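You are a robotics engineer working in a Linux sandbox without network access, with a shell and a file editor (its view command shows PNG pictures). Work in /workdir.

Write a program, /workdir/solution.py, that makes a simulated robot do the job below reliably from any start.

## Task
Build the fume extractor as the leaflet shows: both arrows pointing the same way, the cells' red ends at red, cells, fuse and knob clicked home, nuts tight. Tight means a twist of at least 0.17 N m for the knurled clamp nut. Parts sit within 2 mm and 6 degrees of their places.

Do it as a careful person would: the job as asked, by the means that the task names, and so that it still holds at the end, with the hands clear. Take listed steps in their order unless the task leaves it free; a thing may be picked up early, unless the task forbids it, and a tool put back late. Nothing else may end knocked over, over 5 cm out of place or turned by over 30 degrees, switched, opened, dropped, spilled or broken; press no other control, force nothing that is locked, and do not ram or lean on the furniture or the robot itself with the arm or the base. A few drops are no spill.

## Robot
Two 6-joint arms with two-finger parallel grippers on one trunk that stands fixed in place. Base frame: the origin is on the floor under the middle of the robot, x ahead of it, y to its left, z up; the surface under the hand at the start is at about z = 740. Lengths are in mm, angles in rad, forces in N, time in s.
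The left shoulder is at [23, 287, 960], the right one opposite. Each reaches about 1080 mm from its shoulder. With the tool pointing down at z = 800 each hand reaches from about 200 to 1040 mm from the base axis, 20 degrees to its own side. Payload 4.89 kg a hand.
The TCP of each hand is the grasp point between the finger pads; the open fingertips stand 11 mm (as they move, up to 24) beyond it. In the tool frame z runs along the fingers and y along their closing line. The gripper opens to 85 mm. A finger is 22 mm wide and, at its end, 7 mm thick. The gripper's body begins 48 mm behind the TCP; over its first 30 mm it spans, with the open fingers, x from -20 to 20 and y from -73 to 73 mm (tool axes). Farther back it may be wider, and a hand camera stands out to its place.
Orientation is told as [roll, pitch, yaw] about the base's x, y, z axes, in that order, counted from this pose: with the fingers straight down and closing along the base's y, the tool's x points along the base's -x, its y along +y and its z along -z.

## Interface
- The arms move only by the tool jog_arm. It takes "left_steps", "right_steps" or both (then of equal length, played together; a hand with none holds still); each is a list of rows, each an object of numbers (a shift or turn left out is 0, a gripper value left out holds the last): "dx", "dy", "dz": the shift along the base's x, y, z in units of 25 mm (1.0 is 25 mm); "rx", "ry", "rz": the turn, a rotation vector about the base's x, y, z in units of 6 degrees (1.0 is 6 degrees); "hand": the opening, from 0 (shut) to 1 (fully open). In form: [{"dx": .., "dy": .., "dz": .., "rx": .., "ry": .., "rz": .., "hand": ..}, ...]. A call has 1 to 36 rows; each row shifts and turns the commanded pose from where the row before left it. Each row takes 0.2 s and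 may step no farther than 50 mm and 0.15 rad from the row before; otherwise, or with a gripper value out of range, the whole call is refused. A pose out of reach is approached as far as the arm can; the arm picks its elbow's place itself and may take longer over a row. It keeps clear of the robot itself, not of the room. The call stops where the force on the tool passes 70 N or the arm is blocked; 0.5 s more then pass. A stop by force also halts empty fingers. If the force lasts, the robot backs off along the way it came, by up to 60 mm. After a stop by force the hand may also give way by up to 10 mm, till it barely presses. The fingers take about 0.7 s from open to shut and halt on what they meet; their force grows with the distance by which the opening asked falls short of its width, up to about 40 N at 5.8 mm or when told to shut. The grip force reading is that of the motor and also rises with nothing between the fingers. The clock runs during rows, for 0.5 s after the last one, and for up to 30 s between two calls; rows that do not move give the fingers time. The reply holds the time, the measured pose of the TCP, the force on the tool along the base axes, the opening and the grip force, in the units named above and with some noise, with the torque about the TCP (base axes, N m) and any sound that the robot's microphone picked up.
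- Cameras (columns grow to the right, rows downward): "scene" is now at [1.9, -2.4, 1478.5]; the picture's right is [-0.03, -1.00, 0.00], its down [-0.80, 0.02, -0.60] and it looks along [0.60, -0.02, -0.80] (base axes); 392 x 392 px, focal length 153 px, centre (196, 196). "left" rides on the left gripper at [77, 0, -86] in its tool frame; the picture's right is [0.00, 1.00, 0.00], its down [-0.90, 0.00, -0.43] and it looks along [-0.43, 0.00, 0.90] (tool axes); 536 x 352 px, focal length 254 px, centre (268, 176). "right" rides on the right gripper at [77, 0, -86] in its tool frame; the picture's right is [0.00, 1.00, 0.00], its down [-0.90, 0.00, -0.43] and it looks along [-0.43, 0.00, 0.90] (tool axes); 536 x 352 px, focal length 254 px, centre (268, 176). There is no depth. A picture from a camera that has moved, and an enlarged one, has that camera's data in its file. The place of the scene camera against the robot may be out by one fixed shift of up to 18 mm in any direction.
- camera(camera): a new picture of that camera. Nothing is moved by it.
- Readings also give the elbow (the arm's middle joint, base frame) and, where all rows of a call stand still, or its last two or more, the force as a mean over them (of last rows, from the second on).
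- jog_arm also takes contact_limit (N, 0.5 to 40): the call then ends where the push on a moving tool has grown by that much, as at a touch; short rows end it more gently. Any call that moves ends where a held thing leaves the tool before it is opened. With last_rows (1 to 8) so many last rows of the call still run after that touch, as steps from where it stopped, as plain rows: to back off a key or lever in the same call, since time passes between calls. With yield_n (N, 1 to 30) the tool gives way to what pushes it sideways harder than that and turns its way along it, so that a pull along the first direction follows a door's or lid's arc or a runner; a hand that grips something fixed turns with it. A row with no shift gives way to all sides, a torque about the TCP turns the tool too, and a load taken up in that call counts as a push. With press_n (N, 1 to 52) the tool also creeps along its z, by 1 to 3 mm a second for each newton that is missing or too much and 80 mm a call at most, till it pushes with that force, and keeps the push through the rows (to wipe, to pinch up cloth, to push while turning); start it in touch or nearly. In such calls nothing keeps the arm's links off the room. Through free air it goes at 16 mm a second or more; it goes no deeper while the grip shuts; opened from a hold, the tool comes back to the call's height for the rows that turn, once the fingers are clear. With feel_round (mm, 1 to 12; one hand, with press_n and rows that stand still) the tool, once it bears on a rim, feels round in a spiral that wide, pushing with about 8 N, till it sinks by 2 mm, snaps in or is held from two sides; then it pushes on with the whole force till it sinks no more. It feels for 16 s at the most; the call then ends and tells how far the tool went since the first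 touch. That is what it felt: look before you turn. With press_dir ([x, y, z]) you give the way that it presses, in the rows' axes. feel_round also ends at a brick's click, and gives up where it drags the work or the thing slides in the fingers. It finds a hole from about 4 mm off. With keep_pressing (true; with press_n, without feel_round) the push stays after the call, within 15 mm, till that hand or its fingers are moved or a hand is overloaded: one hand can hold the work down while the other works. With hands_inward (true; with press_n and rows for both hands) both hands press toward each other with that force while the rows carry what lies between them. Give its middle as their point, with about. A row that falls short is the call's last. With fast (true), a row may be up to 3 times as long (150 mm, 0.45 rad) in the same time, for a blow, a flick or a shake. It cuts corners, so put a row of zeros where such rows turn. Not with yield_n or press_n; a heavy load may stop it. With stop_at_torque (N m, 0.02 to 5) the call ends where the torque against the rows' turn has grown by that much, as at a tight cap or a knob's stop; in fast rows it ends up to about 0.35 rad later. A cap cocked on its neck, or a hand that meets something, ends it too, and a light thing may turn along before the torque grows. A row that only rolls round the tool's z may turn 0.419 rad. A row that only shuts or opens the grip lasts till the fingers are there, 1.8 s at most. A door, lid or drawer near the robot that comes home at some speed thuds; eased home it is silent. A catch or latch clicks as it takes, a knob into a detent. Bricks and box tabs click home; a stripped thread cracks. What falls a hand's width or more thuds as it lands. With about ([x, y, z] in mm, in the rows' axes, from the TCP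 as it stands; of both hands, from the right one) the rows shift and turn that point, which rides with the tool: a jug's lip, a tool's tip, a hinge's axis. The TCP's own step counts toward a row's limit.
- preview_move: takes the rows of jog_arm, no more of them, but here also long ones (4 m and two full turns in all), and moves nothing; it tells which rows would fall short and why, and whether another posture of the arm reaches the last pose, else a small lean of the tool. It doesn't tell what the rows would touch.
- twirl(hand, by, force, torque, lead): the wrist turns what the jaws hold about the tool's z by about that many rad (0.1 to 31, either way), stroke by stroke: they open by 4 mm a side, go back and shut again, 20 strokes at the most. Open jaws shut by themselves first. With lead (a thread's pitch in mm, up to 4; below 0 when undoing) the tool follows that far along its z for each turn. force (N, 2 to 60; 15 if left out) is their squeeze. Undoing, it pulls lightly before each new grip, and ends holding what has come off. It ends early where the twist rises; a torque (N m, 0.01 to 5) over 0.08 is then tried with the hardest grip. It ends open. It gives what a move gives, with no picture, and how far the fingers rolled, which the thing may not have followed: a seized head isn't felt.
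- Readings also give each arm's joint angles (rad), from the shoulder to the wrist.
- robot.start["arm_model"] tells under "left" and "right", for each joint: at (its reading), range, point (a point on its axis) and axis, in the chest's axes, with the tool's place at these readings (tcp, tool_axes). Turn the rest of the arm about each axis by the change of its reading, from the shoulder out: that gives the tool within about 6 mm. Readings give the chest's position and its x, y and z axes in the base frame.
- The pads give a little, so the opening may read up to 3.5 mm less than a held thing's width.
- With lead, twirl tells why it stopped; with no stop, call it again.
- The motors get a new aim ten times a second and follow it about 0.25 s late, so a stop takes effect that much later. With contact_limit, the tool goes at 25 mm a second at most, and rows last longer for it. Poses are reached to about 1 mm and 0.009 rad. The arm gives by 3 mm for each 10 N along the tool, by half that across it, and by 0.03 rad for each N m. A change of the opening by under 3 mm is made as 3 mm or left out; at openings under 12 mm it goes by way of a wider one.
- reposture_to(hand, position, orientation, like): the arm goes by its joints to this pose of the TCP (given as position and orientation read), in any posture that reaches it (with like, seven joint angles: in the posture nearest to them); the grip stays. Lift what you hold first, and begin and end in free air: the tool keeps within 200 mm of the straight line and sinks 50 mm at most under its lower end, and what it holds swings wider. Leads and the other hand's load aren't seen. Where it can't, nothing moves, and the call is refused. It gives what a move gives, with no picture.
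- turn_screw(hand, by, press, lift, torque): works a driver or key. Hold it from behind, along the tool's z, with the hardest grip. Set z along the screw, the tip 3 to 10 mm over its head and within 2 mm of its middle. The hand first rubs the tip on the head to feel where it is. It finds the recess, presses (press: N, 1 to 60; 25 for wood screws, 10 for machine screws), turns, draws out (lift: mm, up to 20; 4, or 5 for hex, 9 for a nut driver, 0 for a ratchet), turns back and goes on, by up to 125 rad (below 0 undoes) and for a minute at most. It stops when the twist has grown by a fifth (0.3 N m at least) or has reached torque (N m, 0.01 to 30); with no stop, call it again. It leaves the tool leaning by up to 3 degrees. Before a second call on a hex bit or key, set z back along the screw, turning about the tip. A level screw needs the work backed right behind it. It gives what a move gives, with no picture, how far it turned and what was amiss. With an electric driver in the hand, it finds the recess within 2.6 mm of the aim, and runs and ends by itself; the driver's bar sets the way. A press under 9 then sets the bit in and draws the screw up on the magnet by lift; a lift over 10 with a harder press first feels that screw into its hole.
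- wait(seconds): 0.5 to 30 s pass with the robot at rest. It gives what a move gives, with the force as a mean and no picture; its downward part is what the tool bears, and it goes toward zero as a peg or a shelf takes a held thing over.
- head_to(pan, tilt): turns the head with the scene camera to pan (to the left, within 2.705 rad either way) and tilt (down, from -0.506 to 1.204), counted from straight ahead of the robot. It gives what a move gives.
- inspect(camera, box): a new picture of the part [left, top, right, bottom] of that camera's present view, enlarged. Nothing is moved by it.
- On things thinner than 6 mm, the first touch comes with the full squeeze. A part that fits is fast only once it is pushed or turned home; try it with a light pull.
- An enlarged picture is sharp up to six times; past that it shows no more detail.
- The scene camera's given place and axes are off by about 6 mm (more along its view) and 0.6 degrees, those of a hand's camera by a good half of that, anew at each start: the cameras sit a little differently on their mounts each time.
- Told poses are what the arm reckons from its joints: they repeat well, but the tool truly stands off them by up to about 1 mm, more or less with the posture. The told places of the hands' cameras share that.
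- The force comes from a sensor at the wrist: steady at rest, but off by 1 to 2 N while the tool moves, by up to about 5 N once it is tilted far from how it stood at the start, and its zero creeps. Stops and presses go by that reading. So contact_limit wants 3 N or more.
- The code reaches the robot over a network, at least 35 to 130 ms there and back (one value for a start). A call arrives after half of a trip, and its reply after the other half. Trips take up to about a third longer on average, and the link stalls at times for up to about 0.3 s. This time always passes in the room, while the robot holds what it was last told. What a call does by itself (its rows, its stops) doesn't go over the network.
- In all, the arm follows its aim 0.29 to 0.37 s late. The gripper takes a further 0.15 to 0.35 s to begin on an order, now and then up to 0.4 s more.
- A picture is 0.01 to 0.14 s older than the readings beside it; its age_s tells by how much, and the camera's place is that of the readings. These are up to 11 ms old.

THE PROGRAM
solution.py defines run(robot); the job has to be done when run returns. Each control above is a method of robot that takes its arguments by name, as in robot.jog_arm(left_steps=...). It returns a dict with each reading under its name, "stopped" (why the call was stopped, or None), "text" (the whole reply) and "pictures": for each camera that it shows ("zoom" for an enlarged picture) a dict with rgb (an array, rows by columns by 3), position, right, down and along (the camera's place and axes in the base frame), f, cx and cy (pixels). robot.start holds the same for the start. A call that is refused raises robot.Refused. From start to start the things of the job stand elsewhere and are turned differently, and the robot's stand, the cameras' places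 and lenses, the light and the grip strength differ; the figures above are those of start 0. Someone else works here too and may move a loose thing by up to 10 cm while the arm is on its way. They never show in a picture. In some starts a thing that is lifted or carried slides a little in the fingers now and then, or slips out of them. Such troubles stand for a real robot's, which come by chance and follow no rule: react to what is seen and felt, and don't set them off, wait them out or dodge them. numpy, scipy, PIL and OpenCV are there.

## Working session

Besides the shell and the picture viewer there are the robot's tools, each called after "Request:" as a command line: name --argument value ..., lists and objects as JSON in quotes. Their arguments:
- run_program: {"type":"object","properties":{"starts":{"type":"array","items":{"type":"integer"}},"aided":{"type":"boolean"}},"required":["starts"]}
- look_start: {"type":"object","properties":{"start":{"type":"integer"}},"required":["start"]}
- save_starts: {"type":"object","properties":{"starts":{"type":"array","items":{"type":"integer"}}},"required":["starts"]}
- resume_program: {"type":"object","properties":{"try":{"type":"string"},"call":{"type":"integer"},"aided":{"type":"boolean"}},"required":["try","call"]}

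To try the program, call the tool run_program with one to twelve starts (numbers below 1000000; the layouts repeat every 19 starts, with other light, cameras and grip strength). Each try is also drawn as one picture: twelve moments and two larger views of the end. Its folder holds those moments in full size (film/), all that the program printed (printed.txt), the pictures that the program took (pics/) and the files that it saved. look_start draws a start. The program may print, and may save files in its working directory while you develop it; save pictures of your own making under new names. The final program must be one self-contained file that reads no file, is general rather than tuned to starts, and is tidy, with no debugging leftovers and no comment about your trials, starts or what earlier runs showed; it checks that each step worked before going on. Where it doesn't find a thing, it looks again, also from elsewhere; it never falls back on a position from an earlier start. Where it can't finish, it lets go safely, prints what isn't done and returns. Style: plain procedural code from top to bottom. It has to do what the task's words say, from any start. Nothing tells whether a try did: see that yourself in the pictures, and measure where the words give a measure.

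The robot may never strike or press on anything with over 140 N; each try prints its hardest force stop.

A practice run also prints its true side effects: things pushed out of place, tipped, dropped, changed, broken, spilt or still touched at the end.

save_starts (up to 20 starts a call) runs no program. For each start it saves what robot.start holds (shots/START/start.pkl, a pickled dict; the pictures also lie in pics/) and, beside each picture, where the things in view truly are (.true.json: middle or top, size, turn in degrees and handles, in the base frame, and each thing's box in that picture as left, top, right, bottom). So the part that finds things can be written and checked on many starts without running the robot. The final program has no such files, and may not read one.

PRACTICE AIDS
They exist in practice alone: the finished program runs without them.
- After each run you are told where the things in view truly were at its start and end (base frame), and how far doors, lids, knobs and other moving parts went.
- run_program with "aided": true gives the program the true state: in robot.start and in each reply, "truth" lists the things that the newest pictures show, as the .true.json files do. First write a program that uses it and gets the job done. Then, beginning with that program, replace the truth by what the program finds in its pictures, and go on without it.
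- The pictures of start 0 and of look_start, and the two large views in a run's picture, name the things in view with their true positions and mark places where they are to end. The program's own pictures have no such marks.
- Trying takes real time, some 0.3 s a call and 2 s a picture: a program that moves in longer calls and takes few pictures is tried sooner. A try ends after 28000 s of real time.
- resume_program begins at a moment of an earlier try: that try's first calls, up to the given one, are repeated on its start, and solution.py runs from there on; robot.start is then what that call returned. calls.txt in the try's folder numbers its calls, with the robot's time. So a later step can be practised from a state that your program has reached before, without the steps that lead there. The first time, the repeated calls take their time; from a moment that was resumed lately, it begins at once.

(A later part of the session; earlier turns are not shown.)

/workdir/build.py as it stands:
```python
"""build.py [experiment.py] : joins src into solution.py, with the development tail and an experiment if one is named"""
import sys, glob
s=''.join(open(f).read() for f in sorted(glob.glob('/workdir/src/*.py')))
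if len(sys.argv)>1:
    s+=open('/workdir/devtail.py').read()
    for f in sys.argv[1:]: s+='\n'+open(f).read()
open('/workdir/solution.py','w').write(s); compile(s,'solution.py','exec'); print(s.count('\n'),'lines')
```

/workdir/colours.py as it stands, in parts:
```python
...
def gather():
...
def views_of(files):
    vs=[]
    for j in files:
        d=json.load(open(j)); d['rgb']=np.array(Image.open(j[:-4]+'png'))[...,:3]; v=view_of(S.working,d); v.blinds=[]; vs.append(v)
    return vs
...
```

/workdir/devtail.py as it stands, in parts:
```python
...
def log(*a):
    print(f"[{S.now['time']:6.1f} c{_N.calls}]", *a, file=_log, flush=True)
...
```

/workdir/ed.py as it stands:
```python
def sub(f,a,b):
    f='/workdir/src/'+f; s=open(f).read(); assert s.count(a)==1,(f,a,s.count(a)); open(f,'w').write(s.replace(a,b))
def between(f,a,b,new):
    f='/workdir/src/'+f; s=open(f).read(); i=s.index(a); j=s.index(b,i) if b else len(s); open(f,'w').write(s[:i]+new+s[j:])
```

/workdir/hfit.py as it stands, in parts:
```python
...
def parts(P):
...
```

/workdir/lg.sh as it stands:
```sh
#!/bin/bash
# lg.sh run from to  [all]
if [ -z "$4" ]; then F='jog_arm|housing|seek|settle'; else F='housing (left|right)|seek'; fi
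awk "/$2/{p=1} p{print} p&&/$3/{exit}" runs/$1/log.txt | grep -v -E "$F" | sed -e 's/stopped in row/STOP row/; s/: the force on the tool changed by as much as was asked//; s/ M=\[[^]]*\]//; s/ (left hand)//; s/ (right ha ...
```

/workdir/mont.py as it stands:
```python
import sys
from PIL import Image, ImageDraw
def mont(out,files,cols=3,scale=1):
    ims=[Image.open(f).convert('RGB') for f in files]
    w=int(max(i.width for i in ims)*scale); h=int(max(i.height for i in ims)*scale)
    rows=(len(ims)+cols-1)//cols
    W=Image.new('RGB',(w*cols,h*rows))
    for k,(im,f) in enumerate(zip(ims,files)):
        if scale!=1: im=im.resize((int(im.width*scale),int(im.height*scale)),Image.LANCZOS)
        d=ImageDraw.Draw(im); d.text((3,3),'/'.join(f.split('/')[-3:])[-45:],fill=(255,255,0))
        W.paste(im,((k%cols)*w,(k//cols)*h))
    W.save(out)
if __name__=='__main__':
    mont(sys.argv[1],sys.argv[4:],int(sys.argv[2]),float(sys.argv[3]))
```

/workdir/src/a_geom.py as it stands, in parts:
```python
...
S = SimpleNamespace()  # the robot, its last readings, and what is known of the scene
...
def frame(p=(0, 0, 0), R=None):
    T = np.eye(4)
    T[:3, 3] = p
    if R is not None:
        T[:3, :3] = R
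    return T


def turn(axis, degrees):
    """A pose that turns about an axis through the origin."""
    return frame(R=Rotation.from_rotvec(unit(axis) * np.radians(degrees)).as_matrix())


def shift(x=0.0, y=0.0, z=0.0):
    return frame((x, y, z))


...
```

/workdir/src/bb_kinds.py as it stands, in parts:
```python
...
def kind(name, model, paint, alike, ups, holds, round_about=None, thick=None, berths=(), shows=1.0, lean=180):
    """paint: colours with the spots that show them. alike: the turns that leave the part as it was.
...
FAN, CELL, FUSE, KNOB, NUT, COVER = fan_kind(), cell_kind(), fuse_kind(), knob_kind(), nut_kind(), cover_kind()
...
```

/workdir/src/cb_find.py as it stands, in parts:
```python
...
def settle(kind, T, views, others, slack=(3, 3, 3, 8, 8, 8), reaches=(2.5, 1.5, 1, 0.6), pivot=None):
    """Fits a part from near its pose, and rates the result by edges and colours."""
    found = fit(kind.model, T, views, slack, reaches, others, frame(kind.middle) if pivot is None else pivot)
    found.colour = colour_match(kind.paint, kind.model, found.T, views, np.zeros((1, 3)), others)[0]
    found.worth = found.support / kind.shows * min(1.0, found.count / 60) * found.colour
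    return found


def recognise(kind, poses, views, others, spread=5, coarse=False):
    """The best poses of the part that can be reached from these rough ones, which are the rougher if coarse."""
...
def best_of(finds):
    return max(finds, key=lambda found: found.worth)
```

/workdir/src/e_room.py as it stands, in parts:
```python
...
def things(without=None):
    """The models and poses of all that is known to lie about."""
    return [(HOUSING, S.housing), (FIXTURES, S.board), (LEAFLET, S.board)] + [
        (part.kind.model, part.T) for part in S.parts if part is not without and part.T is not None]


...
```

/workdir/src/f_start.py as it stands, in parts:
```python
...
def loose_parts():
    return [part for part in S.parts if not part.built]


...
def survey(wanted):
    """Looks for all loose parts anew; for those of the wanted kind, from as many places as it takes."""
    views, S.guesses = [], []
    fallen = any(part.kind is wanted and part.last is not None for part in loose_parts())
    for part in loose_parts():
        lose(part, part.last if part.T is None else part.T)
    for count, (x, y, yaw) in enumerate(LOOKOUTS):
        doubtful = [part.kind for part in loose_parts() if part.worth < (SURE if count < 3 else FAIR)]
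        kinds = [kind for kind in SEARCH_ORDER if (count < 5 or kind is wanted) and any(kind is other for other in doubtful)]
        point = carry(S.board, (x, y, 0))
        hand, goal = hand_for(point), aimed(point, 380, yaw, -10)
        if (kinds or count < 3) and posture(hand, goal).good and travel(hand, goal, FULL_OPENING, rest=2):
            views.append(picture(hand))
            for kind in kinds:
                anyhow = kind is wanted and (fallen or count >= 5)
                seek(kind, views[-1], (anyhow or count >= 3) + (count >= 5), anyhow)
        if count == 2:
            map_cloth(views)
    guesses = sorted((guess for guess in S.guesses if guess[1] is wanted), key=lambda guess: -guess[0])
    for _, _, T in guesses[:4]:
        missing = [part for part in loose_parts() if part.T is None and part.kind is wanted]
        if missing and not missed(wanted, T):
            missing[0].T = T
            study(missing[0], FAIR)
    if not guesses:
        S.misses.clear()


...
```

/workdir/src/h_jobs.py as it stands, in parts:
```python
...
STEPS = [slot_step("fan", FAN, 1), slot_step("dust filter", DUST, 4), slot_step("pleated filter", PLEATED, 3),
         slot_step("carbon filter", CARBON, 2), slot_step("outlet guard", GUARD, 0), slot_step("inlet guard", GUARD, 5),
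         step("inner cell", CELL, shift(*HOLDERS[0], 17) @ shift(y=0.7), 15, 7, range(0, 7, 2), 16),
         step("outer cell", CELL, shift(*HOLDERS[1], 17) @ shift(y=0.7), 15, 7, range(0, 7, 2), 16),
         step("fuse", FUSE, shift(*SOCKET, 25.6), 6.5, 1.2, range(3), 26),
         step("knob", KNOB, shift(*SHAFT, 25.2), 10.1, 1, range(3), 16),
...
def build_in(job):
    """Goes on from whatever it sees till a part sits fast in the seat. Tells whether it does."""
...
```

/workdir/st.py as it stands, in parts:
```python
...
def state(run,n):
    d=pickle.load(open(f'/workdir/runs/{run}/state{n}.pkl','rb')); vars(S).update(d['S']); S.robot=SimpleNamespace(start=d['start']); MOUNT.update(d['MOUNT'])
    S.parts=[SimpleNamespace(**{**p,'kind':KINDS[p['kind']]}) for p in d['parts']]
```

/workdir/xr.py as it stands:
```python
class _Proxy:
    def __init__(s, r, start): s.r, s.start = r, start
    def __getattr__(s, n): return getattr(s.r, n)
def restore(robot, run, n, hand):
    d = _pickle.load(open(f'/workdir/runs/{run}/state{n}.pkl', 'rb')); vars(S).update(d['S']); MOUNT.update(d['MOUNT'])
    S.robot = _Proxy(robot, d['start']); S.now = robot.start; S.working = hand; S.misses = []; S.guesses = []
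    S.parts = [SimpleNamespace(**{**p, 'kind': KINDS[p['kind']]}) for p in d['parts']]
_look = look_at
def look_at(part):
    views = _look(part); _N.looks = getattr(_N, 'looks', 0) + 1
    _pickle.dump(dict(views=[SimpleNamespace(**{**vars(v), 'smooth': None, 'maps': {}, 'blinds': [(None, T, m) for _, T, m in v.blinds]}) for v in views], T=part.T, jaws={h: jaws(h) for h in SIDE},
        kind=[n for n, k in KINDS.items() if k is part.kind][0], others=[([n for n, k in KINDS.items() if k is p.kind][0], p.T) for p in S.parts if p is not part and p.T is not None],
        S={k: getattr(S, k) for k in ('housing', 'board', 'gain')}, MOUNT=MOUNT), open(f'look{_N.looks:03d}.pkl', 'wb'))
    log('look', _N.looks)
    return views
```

```bash
cd /workdir && python3 - <<'EOF'
exec(open('/workdir/ed.py').read())
sub('f_start.py','and any(kind is other for other in doubtful)]','and kind in doubtful]')
EOF
cat > x7.py <<'EOF'
def run(robot):
    restore(robot, '022_start50', 12, 'left'); _N.most = 4
    part = next(p for p in loose_parts() if p.kind is NUT)
    part.T = part.last = S.housing @ shift(40, 25, 69.3)
    try: print(build_in(STEPS[12]))
    finally: print('t', round(S.now['time']), 'cpu', round(_time.process_time()), 'notes', ' '.join(_N.notes))
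EOF
python3 build.py xr.py x7.py; python3 bench.py 24 25 30 32 33 37
```

```text
1866 lines
24 18s pics 21 cell:0.72/3.1 carbon:0.73/0.6 dust:0.86/1.1 cover:0.80/0.5 fan:0.84/0.8 knob:0.63/0.8 fuse:0.80/0.5 nut:0.97/0.7 pleated:0.81/0.6 wire:0.81/0.4 cell:0.71/1.4 nut:0.94/0.9 wire:0.78/0.5 | false [] | weak []
25 20s pics 23 cell:0.75/1.9 carbon:0.82/1.3 dust:0.89/1.2 cover:0.86/0.8 fan:0.93/1.1 knob:0.73/1.3 fuse:0.89/1.6 nut:0.88/1.3 pleated:0.81/1.2 wire:0.81/1.2 cell:0.70/3.1 nut:0.87/1.5 wire:0.76/1.2 | false [] | weak []
30 26s pics 26 cell:0.74/3.4 carbon:0.77/1.4 dust:0.90/1.6 cover:0.79/2.0 fan:0.81/1.7 knob:0.79/1.4 fuse:0.82/1.5 nut:0.90/1.8 pleated:0.81/1.6 wire:0.81/1.4 cell:0.68/0.9 nut:0.79/1.9 wire:0.72/1.6 | false [] | weak []
32 30s pics 30 cell:0.74/4.6 carbon:0.77/1.4 dust:0.81/1.1 cover:0.82/0.8 fan:0.79/0.9 knob:0.74/1.4 fuse:0.75/0.8 nut:0.89/0.8 pleated:0.78/0.8 wire:0.80/1.4 cell:0.71/1.2 nut:0.87/1.3 wire:0.73/1.1 | false [('nut', 0.57)] | weak [('knob', 0.34)]
33 24s pics 26 cell:0.71/3.2 carbon:0.77/0.3 dust:0.87/1.8 cover:0.65/8.4 fan:0.85/0.2 knob:0.72/0.9 fuse:0.83/0.5 nut:0.90/1.0 pleated:0.81/1.5 wire:0.81/0.2 cell:0.70/0.3 nut:0.79/0.5 wire:0.71/0.8 | false [('cover', 0.65)] | weak []
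37 21s pics 23 cell:0.83/3.7 carbon:0.78/0.8 dust:0.87/1.2 cover:0.67/1.6 fan:0.77/1.0 knob:0.81/0.9 fuse:0.85/5.2 nut:0.92/0.7 pleated:0.80/1.4 wire:0.77/0.9 cell:0.71/3.1 nut:0.91/0.4 wire:0.75/1.3 | false [] | weak []
```

Request:
resume_program --try "022_start50" --call 797

```text
start 50: the program ran to its end; ended at 1780 s after 58 calls; force stops 0; side effects: none; picture: runs/023_start50/film.png
truly, at the start (base frame, mm): wire guard middle [693.0, 155.0, 780.0], turned 0.0 degrees; dust filter middle [795.0, 155.0, 780.0], turned 0.0 degrees; pleated filter middle [885.0, 155.0, 780.0], turned 0.0 degrees; carbon filter middle [649.0, 155.0, 780.0], turned 0.0 degrees; fan insert middle [743.0, 155.0, 780.0], turned 0.0 degrees; wire guard middle [839.0, 155.0, 780.0], turned 0.0 degrees; duct cover middle [839.0, -165.0, 771.0], turned 0.0 degrees; lithium cell middle [735.0, -165.0, 763.0], turned -90.0 degrees; knurled clamp nut middle [573.0, -149.0, 748.0], turned 45.0 degrees; lithium cell middle [695.0, -165.0, 763.0], turned -90.0 degrees; knurled clamp nut middle [580.0, -215.0, 748.0], turned -66.0 degrees; flat fuse middle [669.0, -62.0, 752.0], turned 86.0 degrees; speed control knob middle [642.0, -109.0, 758.0], turned -80.0 degrees; yellow towel middle [761.0, 381.0, 762.0], its own corners [[813.0, 492.0, 747.0], [717.0, 480.0, 741.0], [700.0, 423.0, 749.0], [839.0, 289.0, 741.0]], 20% lying open; extractor housing middle [773.0, -5.0, 787.0], turned -90.0 degrees; extractor kit board middle [771.0, -5.0, 752.0], turned -90.0 degrees
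truly, at the end (base frame, mm): wire guard middle [805.0, 59.0, 785.0], turned 90.0 degrees; dust filter middle [805.0, 41.0, 785.0], turned 90.0 degrees; pleated filter middle [806.0, 17.0, 785.0], turned 90.0 degrees; carbon filter middle [805.0, -9.0, 785.0], turned -90.0 degrees; fan insert middle [805.0, -40.0, 785.0], turned -90.0 degrees; wire guard middle [805.0, -68.0, 785.0], turned 90.0 degrees; duct cover middle [805.0, -5.0, 829.0], turned -90.0 degrees; lithium cell middle [745.0, 32.0, 768.0], turned -90.0 degrees; knurled clamp nut middle [766.0, -62.0, 828.0], turned 143.0 degrees; lithium cell middle [712.0, 32.0, 768.0], turned -91.0 degrees; knurled clamp nut middle [845.0, 54.0, 828.0], turned 11.0 degrees; flat fuse middle [723.0, -32.0, 786.0], turned 90.0 degrees; speed control knob middle [723.0, -62.0, 784.0], turned -179.0 degrees; extractor housing middle [773.0, -4.0, 787.0], turned -90.0 degrees; extractor kit board middle [771.0, -5.0, 752.0], turned -90.0 degrees; extractor leaflet middle [1050.0, 32.0, 873.0], turned -90.0 degrees
True
t 1777 cpu 28 notes put_down(nut) rearrange(nut)
```

```bash
cd /workdir && W=170 ./lg.sh 022_start50 '======= fuse' 'done fuse' all | grep -v -E "settle|recognise.* 0\.[0-9]s|jog_arm [0-9]+  " | head -70
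```

```text
[ 865.9 c491] ======= fuse
[ 865.9 c491] >> study fuse
[ 879.2 c495] recognise fuse 2 w 0.89 sup 0.94 col 0.95 n 435 at [-104.2   -56.59    2.43] up [ 1.   -0.01 -0.01] 2.2s o174_r_fuse.jpg
[ 879.2 c495] << study True
[ 879.2 c495] plan fuse 0.7s None
[ 879.2 c495] >> rearrange fuse
[ 879.2 c495] plan fuse 0.4s cost 30.5 right hold 5/10 take 14.7 short 2 wide 31
[ 879.2 c495] >> take fuse
[ 889.5 c497]    jog_arm 10 {'cl': 10} r p=[-84.4 -57.8  45.9] o=[ 0.1 29.8 -4.2] F=[1.9, -1.1, 0.2] w=30.8 g=0.0 
[ 892.7 c500]    jog_arm 7 {'cl': 8} r p=[-94.7 -57.2  30.3] o=[ 0.  30.3 -3.7] F=[1.6, -0.7, 0.1] w=30.8 g=0.1 
[ 895.0 c501]    jog_arm 15 {'cl': 3} r p=[-94.6 -57.2  28.1] o=[ 0.  29.9 -4.1] F=[1.7, -0.4, -0.6] w=30.8 g=0.1 STOP row 8
[ 900.4 c505] << take False
[ 900.4 c505] << rearrange True
[ 900.4 c505] >> study fuse
[ 908.0 c510] recognise fuse 2 w 0.90 sup 0.95 col 0.95 n 374 at [-106.96  -50.95    2.12] up [ 1.   -0.   -0.02] 1.0s o177_r_fuse.jpg
[ 908.0 c510] recognise fuse 2 w 0.90 sup 0.95 col 0.95 n 374 at [-106.96  -50.95    2.12] up [ 1.   -0.   -0.02] 3.6s o178_r_fuse.jpg
[ 908.0 c510] << study True
[ 908.0 c510] plan fuse 0.5s None
[ 908.0 c510] >> rearrange fuse
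[ 908.0 c510] plan fuse 0.3s cost 31.6 right hold 5/10 take 9.9 short 0 wide 31
[ 908.0 c510] >> take fuse
[ 917.4 c512]    jog_arm 9 {'cl': 10} r p=[-86.7 -47.6  42.4] o=[ 0.1 30.1 10.1] F=[1.5, -1.0, 0.3] w=30.8 g=0.0 
[ 920.6 c515]    jog_arm 7 {'cl': 8} r p=[-97.8 -49.5  27.9] o=[ 0.1 30.1 10.1] F=[1.6, -0.7, -0.2] w=30.8 g=0.0 
[ 923.5 c516]    jog_arm 15 {'cl': 3} r p=[-97.8 -49.4  24.9] o=[ 0.1 30.2 10.1] F=[2.1, -0.7, 0.6] w=30.8 g=0.0 STOP row 11
[ 927.7 c519] << take True
[ 927.7 c519] >> put_down fuse
[ 935.3 c524]    jog_arm 9 {'cl': 8} r p=[-281.8    3.4   22.8] o=[ 0.2 30.2 30.7] F=[1.3, -1.3, 0.1] w=19.2 g=37.9 
[ 937.8 c525]    jog_arm 14 {'cl': 3} r p=[-281.7    3.7   15.8] o=[ 0.2 30.2 30.7] F=[1.2, -1.0, 1.4] w=19.2 g=37.8 STOP row 10
[ 940.5 c527] << put_down None
[ 940.5 c527] << rearrange True
[ 940.5 c527] >> study fuse
[ 948.5 c532] recognise fuse 2 w 0.82 sup 0.90 col 0.92 n 446 at [-289.84    0.38   -7.49] up [ 1.   -0.01 -0.02] 2.9s o182_r_fuse.jpg
[ 948.5 c532] << study True
[ 948.5 c532] plan fuse 0.4s cost 33.7 right hold 7/10 take 6.8 short 0 wide 31
[ 948.5 c532] >> take fuse
[ 958.3 c534]    jog_arm 10 {'cl': 10} r p=[-267.7   12.5   31.6] o=[-0.2 38.1 30.1] F=[1.5, -1.3, 0.4] w=30.8 g=0.1 
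[ 961.5 c537]    jog_arm 7 {'cl': 8} r p=[-278.     5.3   17.1] o=[ 0.3 37.9 30.5] F=[1.7, -1.0, -0.1] w=30.8 g=0.0 
[ 963.7 c538]    jog_arm 13 {'cl': 3} r p=[-278.     6.4   14.8] o=[ 0.3 37.9 29.9] F=[1.9, -1.3, 1.2] w=30.8 g=0.0 STOP row 8
[ 967.9 c541] << take True
[ 967.9 c541] >> put_in fuse
[ 971.8 c545] hold True change in tool [ 0.49 -0.02 -0.1   0.01  0.16 -0.01]
[ 971.8 c545] >> line_up 
[ 975.3 c550] hold True change in tool [-0.24 -0.02  0.41  0.03  0.1   0.01]
[ 978.9 c555] hold True change in tool [ 0.08  0.05  0.07 -0.   -0.16  0.01]
[ 982.2 c560] hold True change in tool [-0.02 -0.01  0.12  0.02 -0.15  0.01]
[ 985.8 c565] hold True change in tool [ 0.2   0.03 -0.07 -0.01 -0.31  0.01]
[ 985.8 c565] << line_up True
[ 985.8 c565] >> sink 
[ 988.9 c566]    jog_arm 9 {'cl': 4} r p=[-74.7 -27.8  55.6] o=[  0.4 -52.2  -0.6] F=[1.1, 0.3, 2.2] w=18.8 g=37.6 STOP row 8
[ 988.9 c566] << sink 6.605990371009106
[ 990.0 c567] >> line_up 
[ 992.7 c572] hold True change in tool [ 0.03 -0.02  0.04  0.02 -0.05  0.02]
[ 996.3 c577] hold True change in tool [-0.01  0.03  0.12  0.   -0.24  0.02]
[ 999.9 c582] hold True change in tool [ 0.21 -0.05 -0.18  0.04 -0.19  0.02]
[1003.3 c587] hold True change in tool [-0.05  0.04  0.08  0.   -0.03  0.01]
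[1003.3 c587] << line_up True
[1003.3 c587] >> sink 
[1006.8 c588]    jog_arm 9 {'cl': 4} r p=[-73.9 -28.7  50.9] o=[  0.9 -50.9  -0.6] F=[1.1, 0.1, 0.7] w=18.8 g=37.6 
[1006.8 c588] << sink 1.4165786592921918
[1009.5 c590] << put_in True
[1009.5 c590] >> study fuse
[1016.9 c595] recognise fuse 2 w 0.88 sup 0.93 col 0.94 n 271 at [-49.64 -28.37  36.55] up [0.02 0.01 1.  ] 2.0s o204_r_fuse.jpg
[1016.9 c595] << study True
[1016.9 c596] >> fasten fuse
[1025.8 c598]    jog_arm 9 {'cl': 10} r p=[-49.2 -28.1  74.7] o=[-0.1 -0.2 -0.3] F=[0.5, -0.3, 0.5] w=0.0 g=30.7 
[1028.4 c599]    jog_arm 13 {'cl': 4} r p=[-49.2 -28.2  69.3] o=[-0.1 -0.2 -0.3] F=[0.8, 0.5, 1.7] w=0.0 g=27.9 STOP row 10
[1028.4 c599] >> press 
[1030.5 c600]    jog_arm 7 {'press_n': 26} r p=[-48.4 -27.6  67.6] o=[-0.1 -0.4 -0.3] F=[-4.5, -1.8, 26.4] w=0.0 g=27.7 heard: snap
[1032.6 c601]    jog_arm 7 {'press_n': 2} r p=[-48.9 -27.9  68.1] o=[-0.1 -0.1 -0.3] F=[0.6, 0.9, 1.6] w=0.0 g=30.6 
[1032.6 c601] << press True
```

```bash
cd /workdir && W=170 ./lg.sh 022_start55 '======= fuse' 'done knob' all | grep -v -E "recognise.* 0\.[0-9]s|jog_arm [0-9]+  |seek" | grep -B6 -A3 -E "False" | head -70;  W=170 ./lg.sh 022_start55 '======= near nut' 'done far' all | grep -B8 -A10 -E "False" | head -50
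```

```text
[ 920.6 c528] settle fuse w 0.96 sup 0.96 col 1.00 n 171 moved [ 0.06  0.12  0.14 -0.27  0.01  0.  ] o185_fuse.jpg
[ 923.9 c530]    jog_arm 7 {'cl': 8} l p=[-219.2   -8.3   17.5] o=[  0.2  37.8 -29.4] F=[-2.2, 2.2, -0.6] w=30.8 g=0.0 
[ 926.4 c531]    jog_arm 14 {'cl': 3} l p=[-219.3   -7.6   14.4] o=[  0.1  37.8 -30. ] F=[-2.0, 2.1, -0.4] w=30.8 g=0.0 STOP row 10
[ 930.2 c534] << take True
[ 930.2 c534] >> put_in fuse
[ 935.5 c537] DROPPED fuse
[ 935.5 c537] << put_in False
[ 935.5 c537] >> put_down fuse
[ 938.9 c540] << put_down None
[ 938.9 c540] >> study fuse
--
[ 944.7 c544] recognise fuse 2 w 0.93 sup 0.94 col 0.99 n 409 at [-129.57  -23.01    7.64] up [0.75 0.46 0.47] 2.0s o188_r_fuse.jpg
[ 944.7 c544] << study True
[ 944.7 c544] plan fuse 0.6s cost 36.6 left hold 9/10 take 9.6 short 0 wide 31
[ 944.7 c544] >> take fuse
[ 952.5 c546]    jog_arm 10 {'cl': 10} l p=[-107.5  -16.    49.9] o=[-27.9  11.4 -60.9] F=[-1.1, 2.0, 0.5] w=30.8 g=0.0 
[ 952.5 c547] settle fuse w 0.07 sup 0.96 col 0.07 n 171 moved [-0.05  0.23  0.14  0.11  0.02  0.05] o189_fuse.jpg
[ 952.5 c547] << take False
[ 952.5 c547] >> study fuse
[ 960.7 c552] settle fuse w 0.93 sup 0.93 col 1.00 n 413 moved [-0.16 -0.17 -0.04 -0.08  0.36 -0.01] o190_fuse.jpg
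[ 960.7 c552] recognise fuse 2 w 0.93 sup 0.93 col 1.00 n 430 at [-129.51  -22.97    7.5 ] up [0.75 0.46 0.48] 2.0s o192_r_fuse.jpg
--
[1042.4 c600] ======= knob
[1042.4 c600] >> study knob
[1052.9 c604] settle knob w 0.00 sup 0.00 col 0.00 n 394 moved [-0.04  0.01 -0.03  0.    0.01 -0.  ] o206_knob.jpg
[1052.9 c604] recognise knob 2 w 0.00 sup 0.00 col 0.00 n 299 at [-114.97  -90.44   15.08] up [0.04 0.38 0.92] 1.1s o207_r_knob.jpg
[1052.9 c604] recognise knob 2 w 0.00 sup 0.00 col 0.00 n 67 at [-137.23 -105.68   44.6 ] up [-0.16  0.03  0.99] 3.4s o208_r_knob.jpg
[1052.9 c604] recognise knob 2 w 0.00 sup 0.17 col 0.00 n 248 at [-138.11  -75.1    15.39] up [0.98 0.16 0.14] 10.0s o209_r_knob.jpg
[1052.9 c604] << study False
[1052.9 c604] >> survey knob
[1087.5 c619] << survey None
[1087.5 c619] >> study knob
[1299.8 c747]    jog_arm 4  l p=[-178.6 -139.4   39. ] o=[  0.2  -0.4 -18.4] F=[0.5, 0.2, 0.2] w=22.4 g=31.3 
[1299.8 c747] << take True
[1299.8 c747] >> put_in nut
[1301.0 c748]    jog_arm 1  l p=[-178.9 -139.1   68.5] o=[  0.2  -0.4 -18.4] F=[0.3, 0.1, 0.0] w=22.4 g=31.6 
[1303.0 c749]    jog_arm 7  l p=[ -7.3 -57.9 120.3] o=[  0.1  -0.4 -30. ] F=[-0.1, -0.1, -0.2] w=22.4 g=31.7 
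[1303.0 c752] settle nut w 0.72 sup 0.72 col 1.00 n 122 moved [-0.02  0.54 -0.32 -0.41 -0.   -0.  ] o257_nut.jpg
[1303.0 c752] settle nut w 0.81 sup 0.81 col 1.00 n 106 moved [ 0.02 -0.3  -0.89  0.17  0.01 -0.13] o258_nut.jpg
[1303.0 c752] hold True change in tool [ 2.01  0.02 -1.5   0.01  0.17  0.13]
[1303.0 c752] << put_in False
[1303.0 c752] >> put_down nut
[1304.8 c753]    jog_arm 1  l p=[ -7.1 -57.  122.7] o=[  0.1  -0.4 -30. ] F=[0.0, -0.2, 0.0] w=22.4 g=31.9 
[1307.0 c754]    jog_arm 6  l p=[-229.4   -2.    58. ] o=[  0.1  -0.5 -30. ] F=[0.5, -0.4, 0.1] w=22.4 g=32.0 
[1309.4 c755]    jog_arm 9 {'cl': 8} l p=[-229.2   -2.3   24.1] o=[  0.   -0.4 -30. ] F=[0.6, 0.2, 0.6] w=22.4 g=32.2 
[1311.4 c756]    jog_arm 14 {'cl': 3} l p=[-229.4   -2.4   19.3] o=[  0.1  -0.4 -30. ] F=[0.5, 0.3, 0.9] w=22.4 g=32.4 STOP row 7
[1312.7 c757]    jog_arm 1  l p=[-229.4   -2.4   19.3] o=[  0.1  -0.4 -30. ] F=[0.4, 0.3, 0.6] w=35.1 g=0.2 
[1314.0 c758]    jog_arm 3  l p=[-229.4   -2.3   33.8] o=[  0.   -0.5 -30. ] F=[0.4, -0.2, 0.3] w=35.1 g=0.1 
[1314.0 c758] << put_down None
[1314.0 c758] >> study nut
[1318.1 c759]    jog_arm 15  l p=[-163.9  398.3  402.9] o=[  0.1 -34.8 -67.9] F=[2.0, -1.2, 2.7] w=84.7 g=0.1 
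```

```bash
cd /workdir && python3 mont.py /tmp/m.jpg 2 0.6 runs/022_start55/o189_fuse.jpg runs/022_start55/o190_fuse.jpg; python3 - <<'EOF'
import re,glob
# all settles with good edges but poor colour, and the reverse
for f in sorted(glob.glob('/workdir/runs/0[12][278]_start*/log.txt')):
    if '/012' in f: continue
    out=[]
    for l in open(f):
        m=re.search(r'(settle|recognise|seek) (\D+?) (?:\d )?w ([\d.]+) sup ([\d.]+) col ([\d.]+) n (\d+).* (o\d+\S+jpg)',l)
        if m and float(m[4])>0.75 and float(m[5])<0.55 and int(m[6])>100 and m[1]!='seek': out.append(f'{m[7][:-4]}:{m[4]}/{m[5]}')
    print(f.split('/')[-2],len(out),out[:8])
EOF
```

```text
017_start38 0 []
017_start40 0 []
017_start42 0 []
017_start44 0 []
017_start49 0 []
017_start52 0 []
018_start39 0 []
018_start41 0 []
018_start43 1 ['o148_pleated_filter:0.90/0.51']
018_start45 4 ['o816_fuse:0.96/0.08', 'o820_fuse:0.94/0.08', 'o840_fuse:0.94/0.08', 'o910_knob:0.91/0.50']
018_start46 0 []
018_start47 0 []
022_start48 1 ['o057_fan:0.93/0.54']
022_start50 0 []
022_start51 0 []
022_start53 12 ['o048_fan:0.95/0.07', 'o052_fan:0.92/0.25', 'o079_fan:0.96/0.04', 'o083_fan:0.91/0.36', 'o127_pleated_filter:0.91/0.26', 'o128_r_pleated_filter:0.87/0.24', 'o129_r_pleated_filter:0.87/0.24', 'o130_r_pleated_filter:0.81/0.29']
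022_start54 1 ['o087_r_dust_filter:0.82/0.48']
022_start55 1 ['o189_fuse:0.96/0.07']
```

View /tmp/m.jpg

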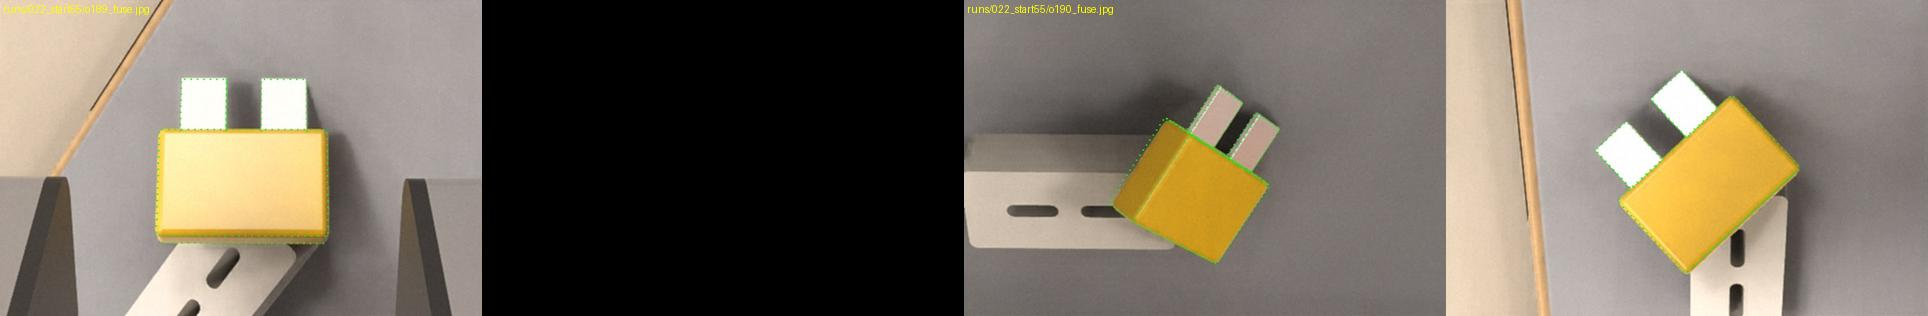

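```bash
cd /workdir && python3 - <<'EOF'
exec(open('/workdir/ed.py').read())
sub('cb_find.py','''    """Fits a part from near its pose, and rates the result by edges and colours."""''','''    """Fits a part from near its pose, and rates the result by edges and colours.
    A sheen may hide a colour, so colours count for less where the edges agree very well."""''')
sub('cb_find.py','''    found.worth = found.support / kind.shows * min(1.0, found.count / 60) * found.colour
''','''    edges = found.support / kind.shows * min(1.0, found.count / 60)
    found.worth = edges * (found.colour + (1 - found.colour) * np.interp(edges, (0.7, 0.92), (0, 0.55)))
''')
EOF
cat > /tmp/t.py <<'EOF'
exec(open('/workdir/colours.py').read().split("if __name__")[0])
res={}
for run,n,i,files in gather():
    state(run,n); p=S.parts[i]; k=p.kind
    if k not in (CELL,FAN,KNOB,NUT): continue
    vs=views_of(files); o=things(p)
    a=settle(k,p.T,vs,o); b=best_of(recognise(k,[p.T@frame(k.middle)@turn(Z if k in (CELL,FAN) else X,180)@frame(-k.middle)],vs,o,3))
    res.setdefault(k.name,[]).append((a.worth,b.worth,b.support,b.colour))
for k,v in res.items():
    v=np.array(v); print(k,len(v),'right min/med',v[:,0].min().round(2),np.median(v[:,0]).round(2),'wrong med/max',np.median(v[:,1]).round(2),v[:,1].max().round(2),'margin min',(v[:,0]-v[:,1]).min().round(2),'wrong sup/col',np.median(v[:,2:],0))
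EOF
python3 /tmp/t.py; python3 bench.py 19 20 22 23 24 25 30 32 33 37
```

```text
fan 18 right min/med 0.77 0.84 wrong med/max 0.39 0.45 margin min 0.44 wrong sup/col [0.74 0.46]
cell 32 right min/med 0.71 0.84 wrong med/max 0.45 0.51 margin min 0.31 wrong sup/col [0.74 0.55]
knob 16 right min/med 0.78 0.81 wrong med/max 0.46 0.5 margin min 0.33 wrong sup/col [0.72 0.61]
nut 31 right min/med 0.78 0.89 wrong med/max 0.62 0.68 margin min 0.24 wrong sup/col [0.62 0.98]
19 27s pics 28 cell:0.75/2.7 carbon:0.90/2.1 dust:0.86/1.8 cover:0.73/5.1 fan:0.86/1.9 knob:0.72/0.2 fuse:0.94/6.8 nut:0.89/1.1 pleated:0.80/1.6 wire:0.80/0.4 cell:0.68/2.0 nut:0.78/1.2 wire:0.75/1.6 | false [] | weak []
20 24s pics 25 cell:0.78/1.5 carbon:0.76/0.5 dust:0.87/1.1 cover:0.79/0.7 fan:0.94/1.2 knob:0.75/0.8 fuse:0.91/1.5 nut:0.91/1.6 pleated:0.80/1.2 wire:0.83/0.7 cell:0.77/1.2 nut:0.88/1.2 wire:0.76/1.1 | false [('nut', 0.47), ('nut', 0.49)] | weak []
22 25s pics 25 cell:0.79/0.9 carbon:0.74/1.0 dust:0.84/0.7 cover:0.82/1.0 fan:0.84/0.8 knob:0.76/1.1 fuse:0.84/0.5 nut:0.89/0.7 pleated:0.78/0.5 wire:0.76/0.9 cell:0.75/2.3 nut:0.87/0.8 wire:0.76/0.6 | false [('nut', 0.43)] | weak [('fan', 0.24)]
23 19s pics 22 cell:0.82/2.8 carbon:0.76/1.2 dust:0.86/1.6 cover:0.81/1.2 fan:0.86/1.5 knob:0.77/0.6 fuse:0.90/1.2 nut:0.92/0.4 pleated:0.83/1.3 wire:0.81/1.1 cell:0.77/3.4 nut:0.91/1.0 wire:0.80/1.2 | false [] | weak []
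24 18s pics 21 cell:0.77/3.6 carbon:0.75/0.6 dust:0.86/1.1 cover:0.80/0.5 fan:0.86/0.8 knob:0.63/0.8 fuse:0.83/0.5 nut:0.97/0.7 pleated:0.84/0.6 wire:0.81/0.4 cell:0.76/1.4 nut:0.94/0.9 wire:0.78/0.5 | false [] | weak []
25 20s pics 22 cell:0.81/1.9 carbon:0.84/1.3 dust:0.89/1.2 cover:0.86/0.8 fan:0.93/1.1 knob:0.73/1.4 fuse:0.89/1.6 nut:0.89/1.5 pleated:0.83/1.2 wire:0.81/1.2 cell:0.74/3.1 nut:0.88/1.3 wire:0.76/1.2 | false [] | weak []
30 25s pics 26 cell:0.77/3.4 carbon:0.77/1.4 dust:0.90/1.6 cover:0.79/2.0 fan:0.83/1.7 knob:0.79/1.4 fuse:0.82/1.5 nut:0.91/1.8 pleated:0.83/1.6 wire:0.81/1.4 cell:0.73/0.9 nut:0.84/1.9 wire:0.72/1.6 | false [] | weak []
32 27s pics 26 cell:0.79/4.6 carbon:0.79/1.4 dust:0.81/1.1 cover:0.82/0.8 fan:0.80/0.9 knob:0.75/1.4 fuse:0.81/0.8 nut:0.89/0.8 pleated:0.79/0.8 wire:0.80/1.4 cell:0.76/0.9 nut:0.75/0.8 wire:0.73/1.1 | false [] | weak [('knob', 0.34)]
33 18s pics 21 cell:0.79/0.7 carbon:0.78/0.3 dust:0.87/1.8 cover:0.86/0.6 fan:0.85/0.2 knob:0.72/0.9 fuse:0.85/0.5 nut:0.90/1.0 pleated:0.84/1.5 wire:0.81/0.2 cell:0.78/1.3 nut:0.87/0.5 wire:0.71/0.8 | false [] | weak []
37 19s pics 23 cell:0.85/3.7 carbon:0.79/0.8 dust:0.87/1.2 cover:0.67/1.6 fan:0.78/1.0 knob:0.81/0.9 fuse:0.85/5.2 nut:0.93/0.7 pleated:0.82/1.4 wire:0.77/0.9 cell:0.77/3.1 nut:0.91/0.4 wire:0.75/1.3 | false [] | weak []
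```

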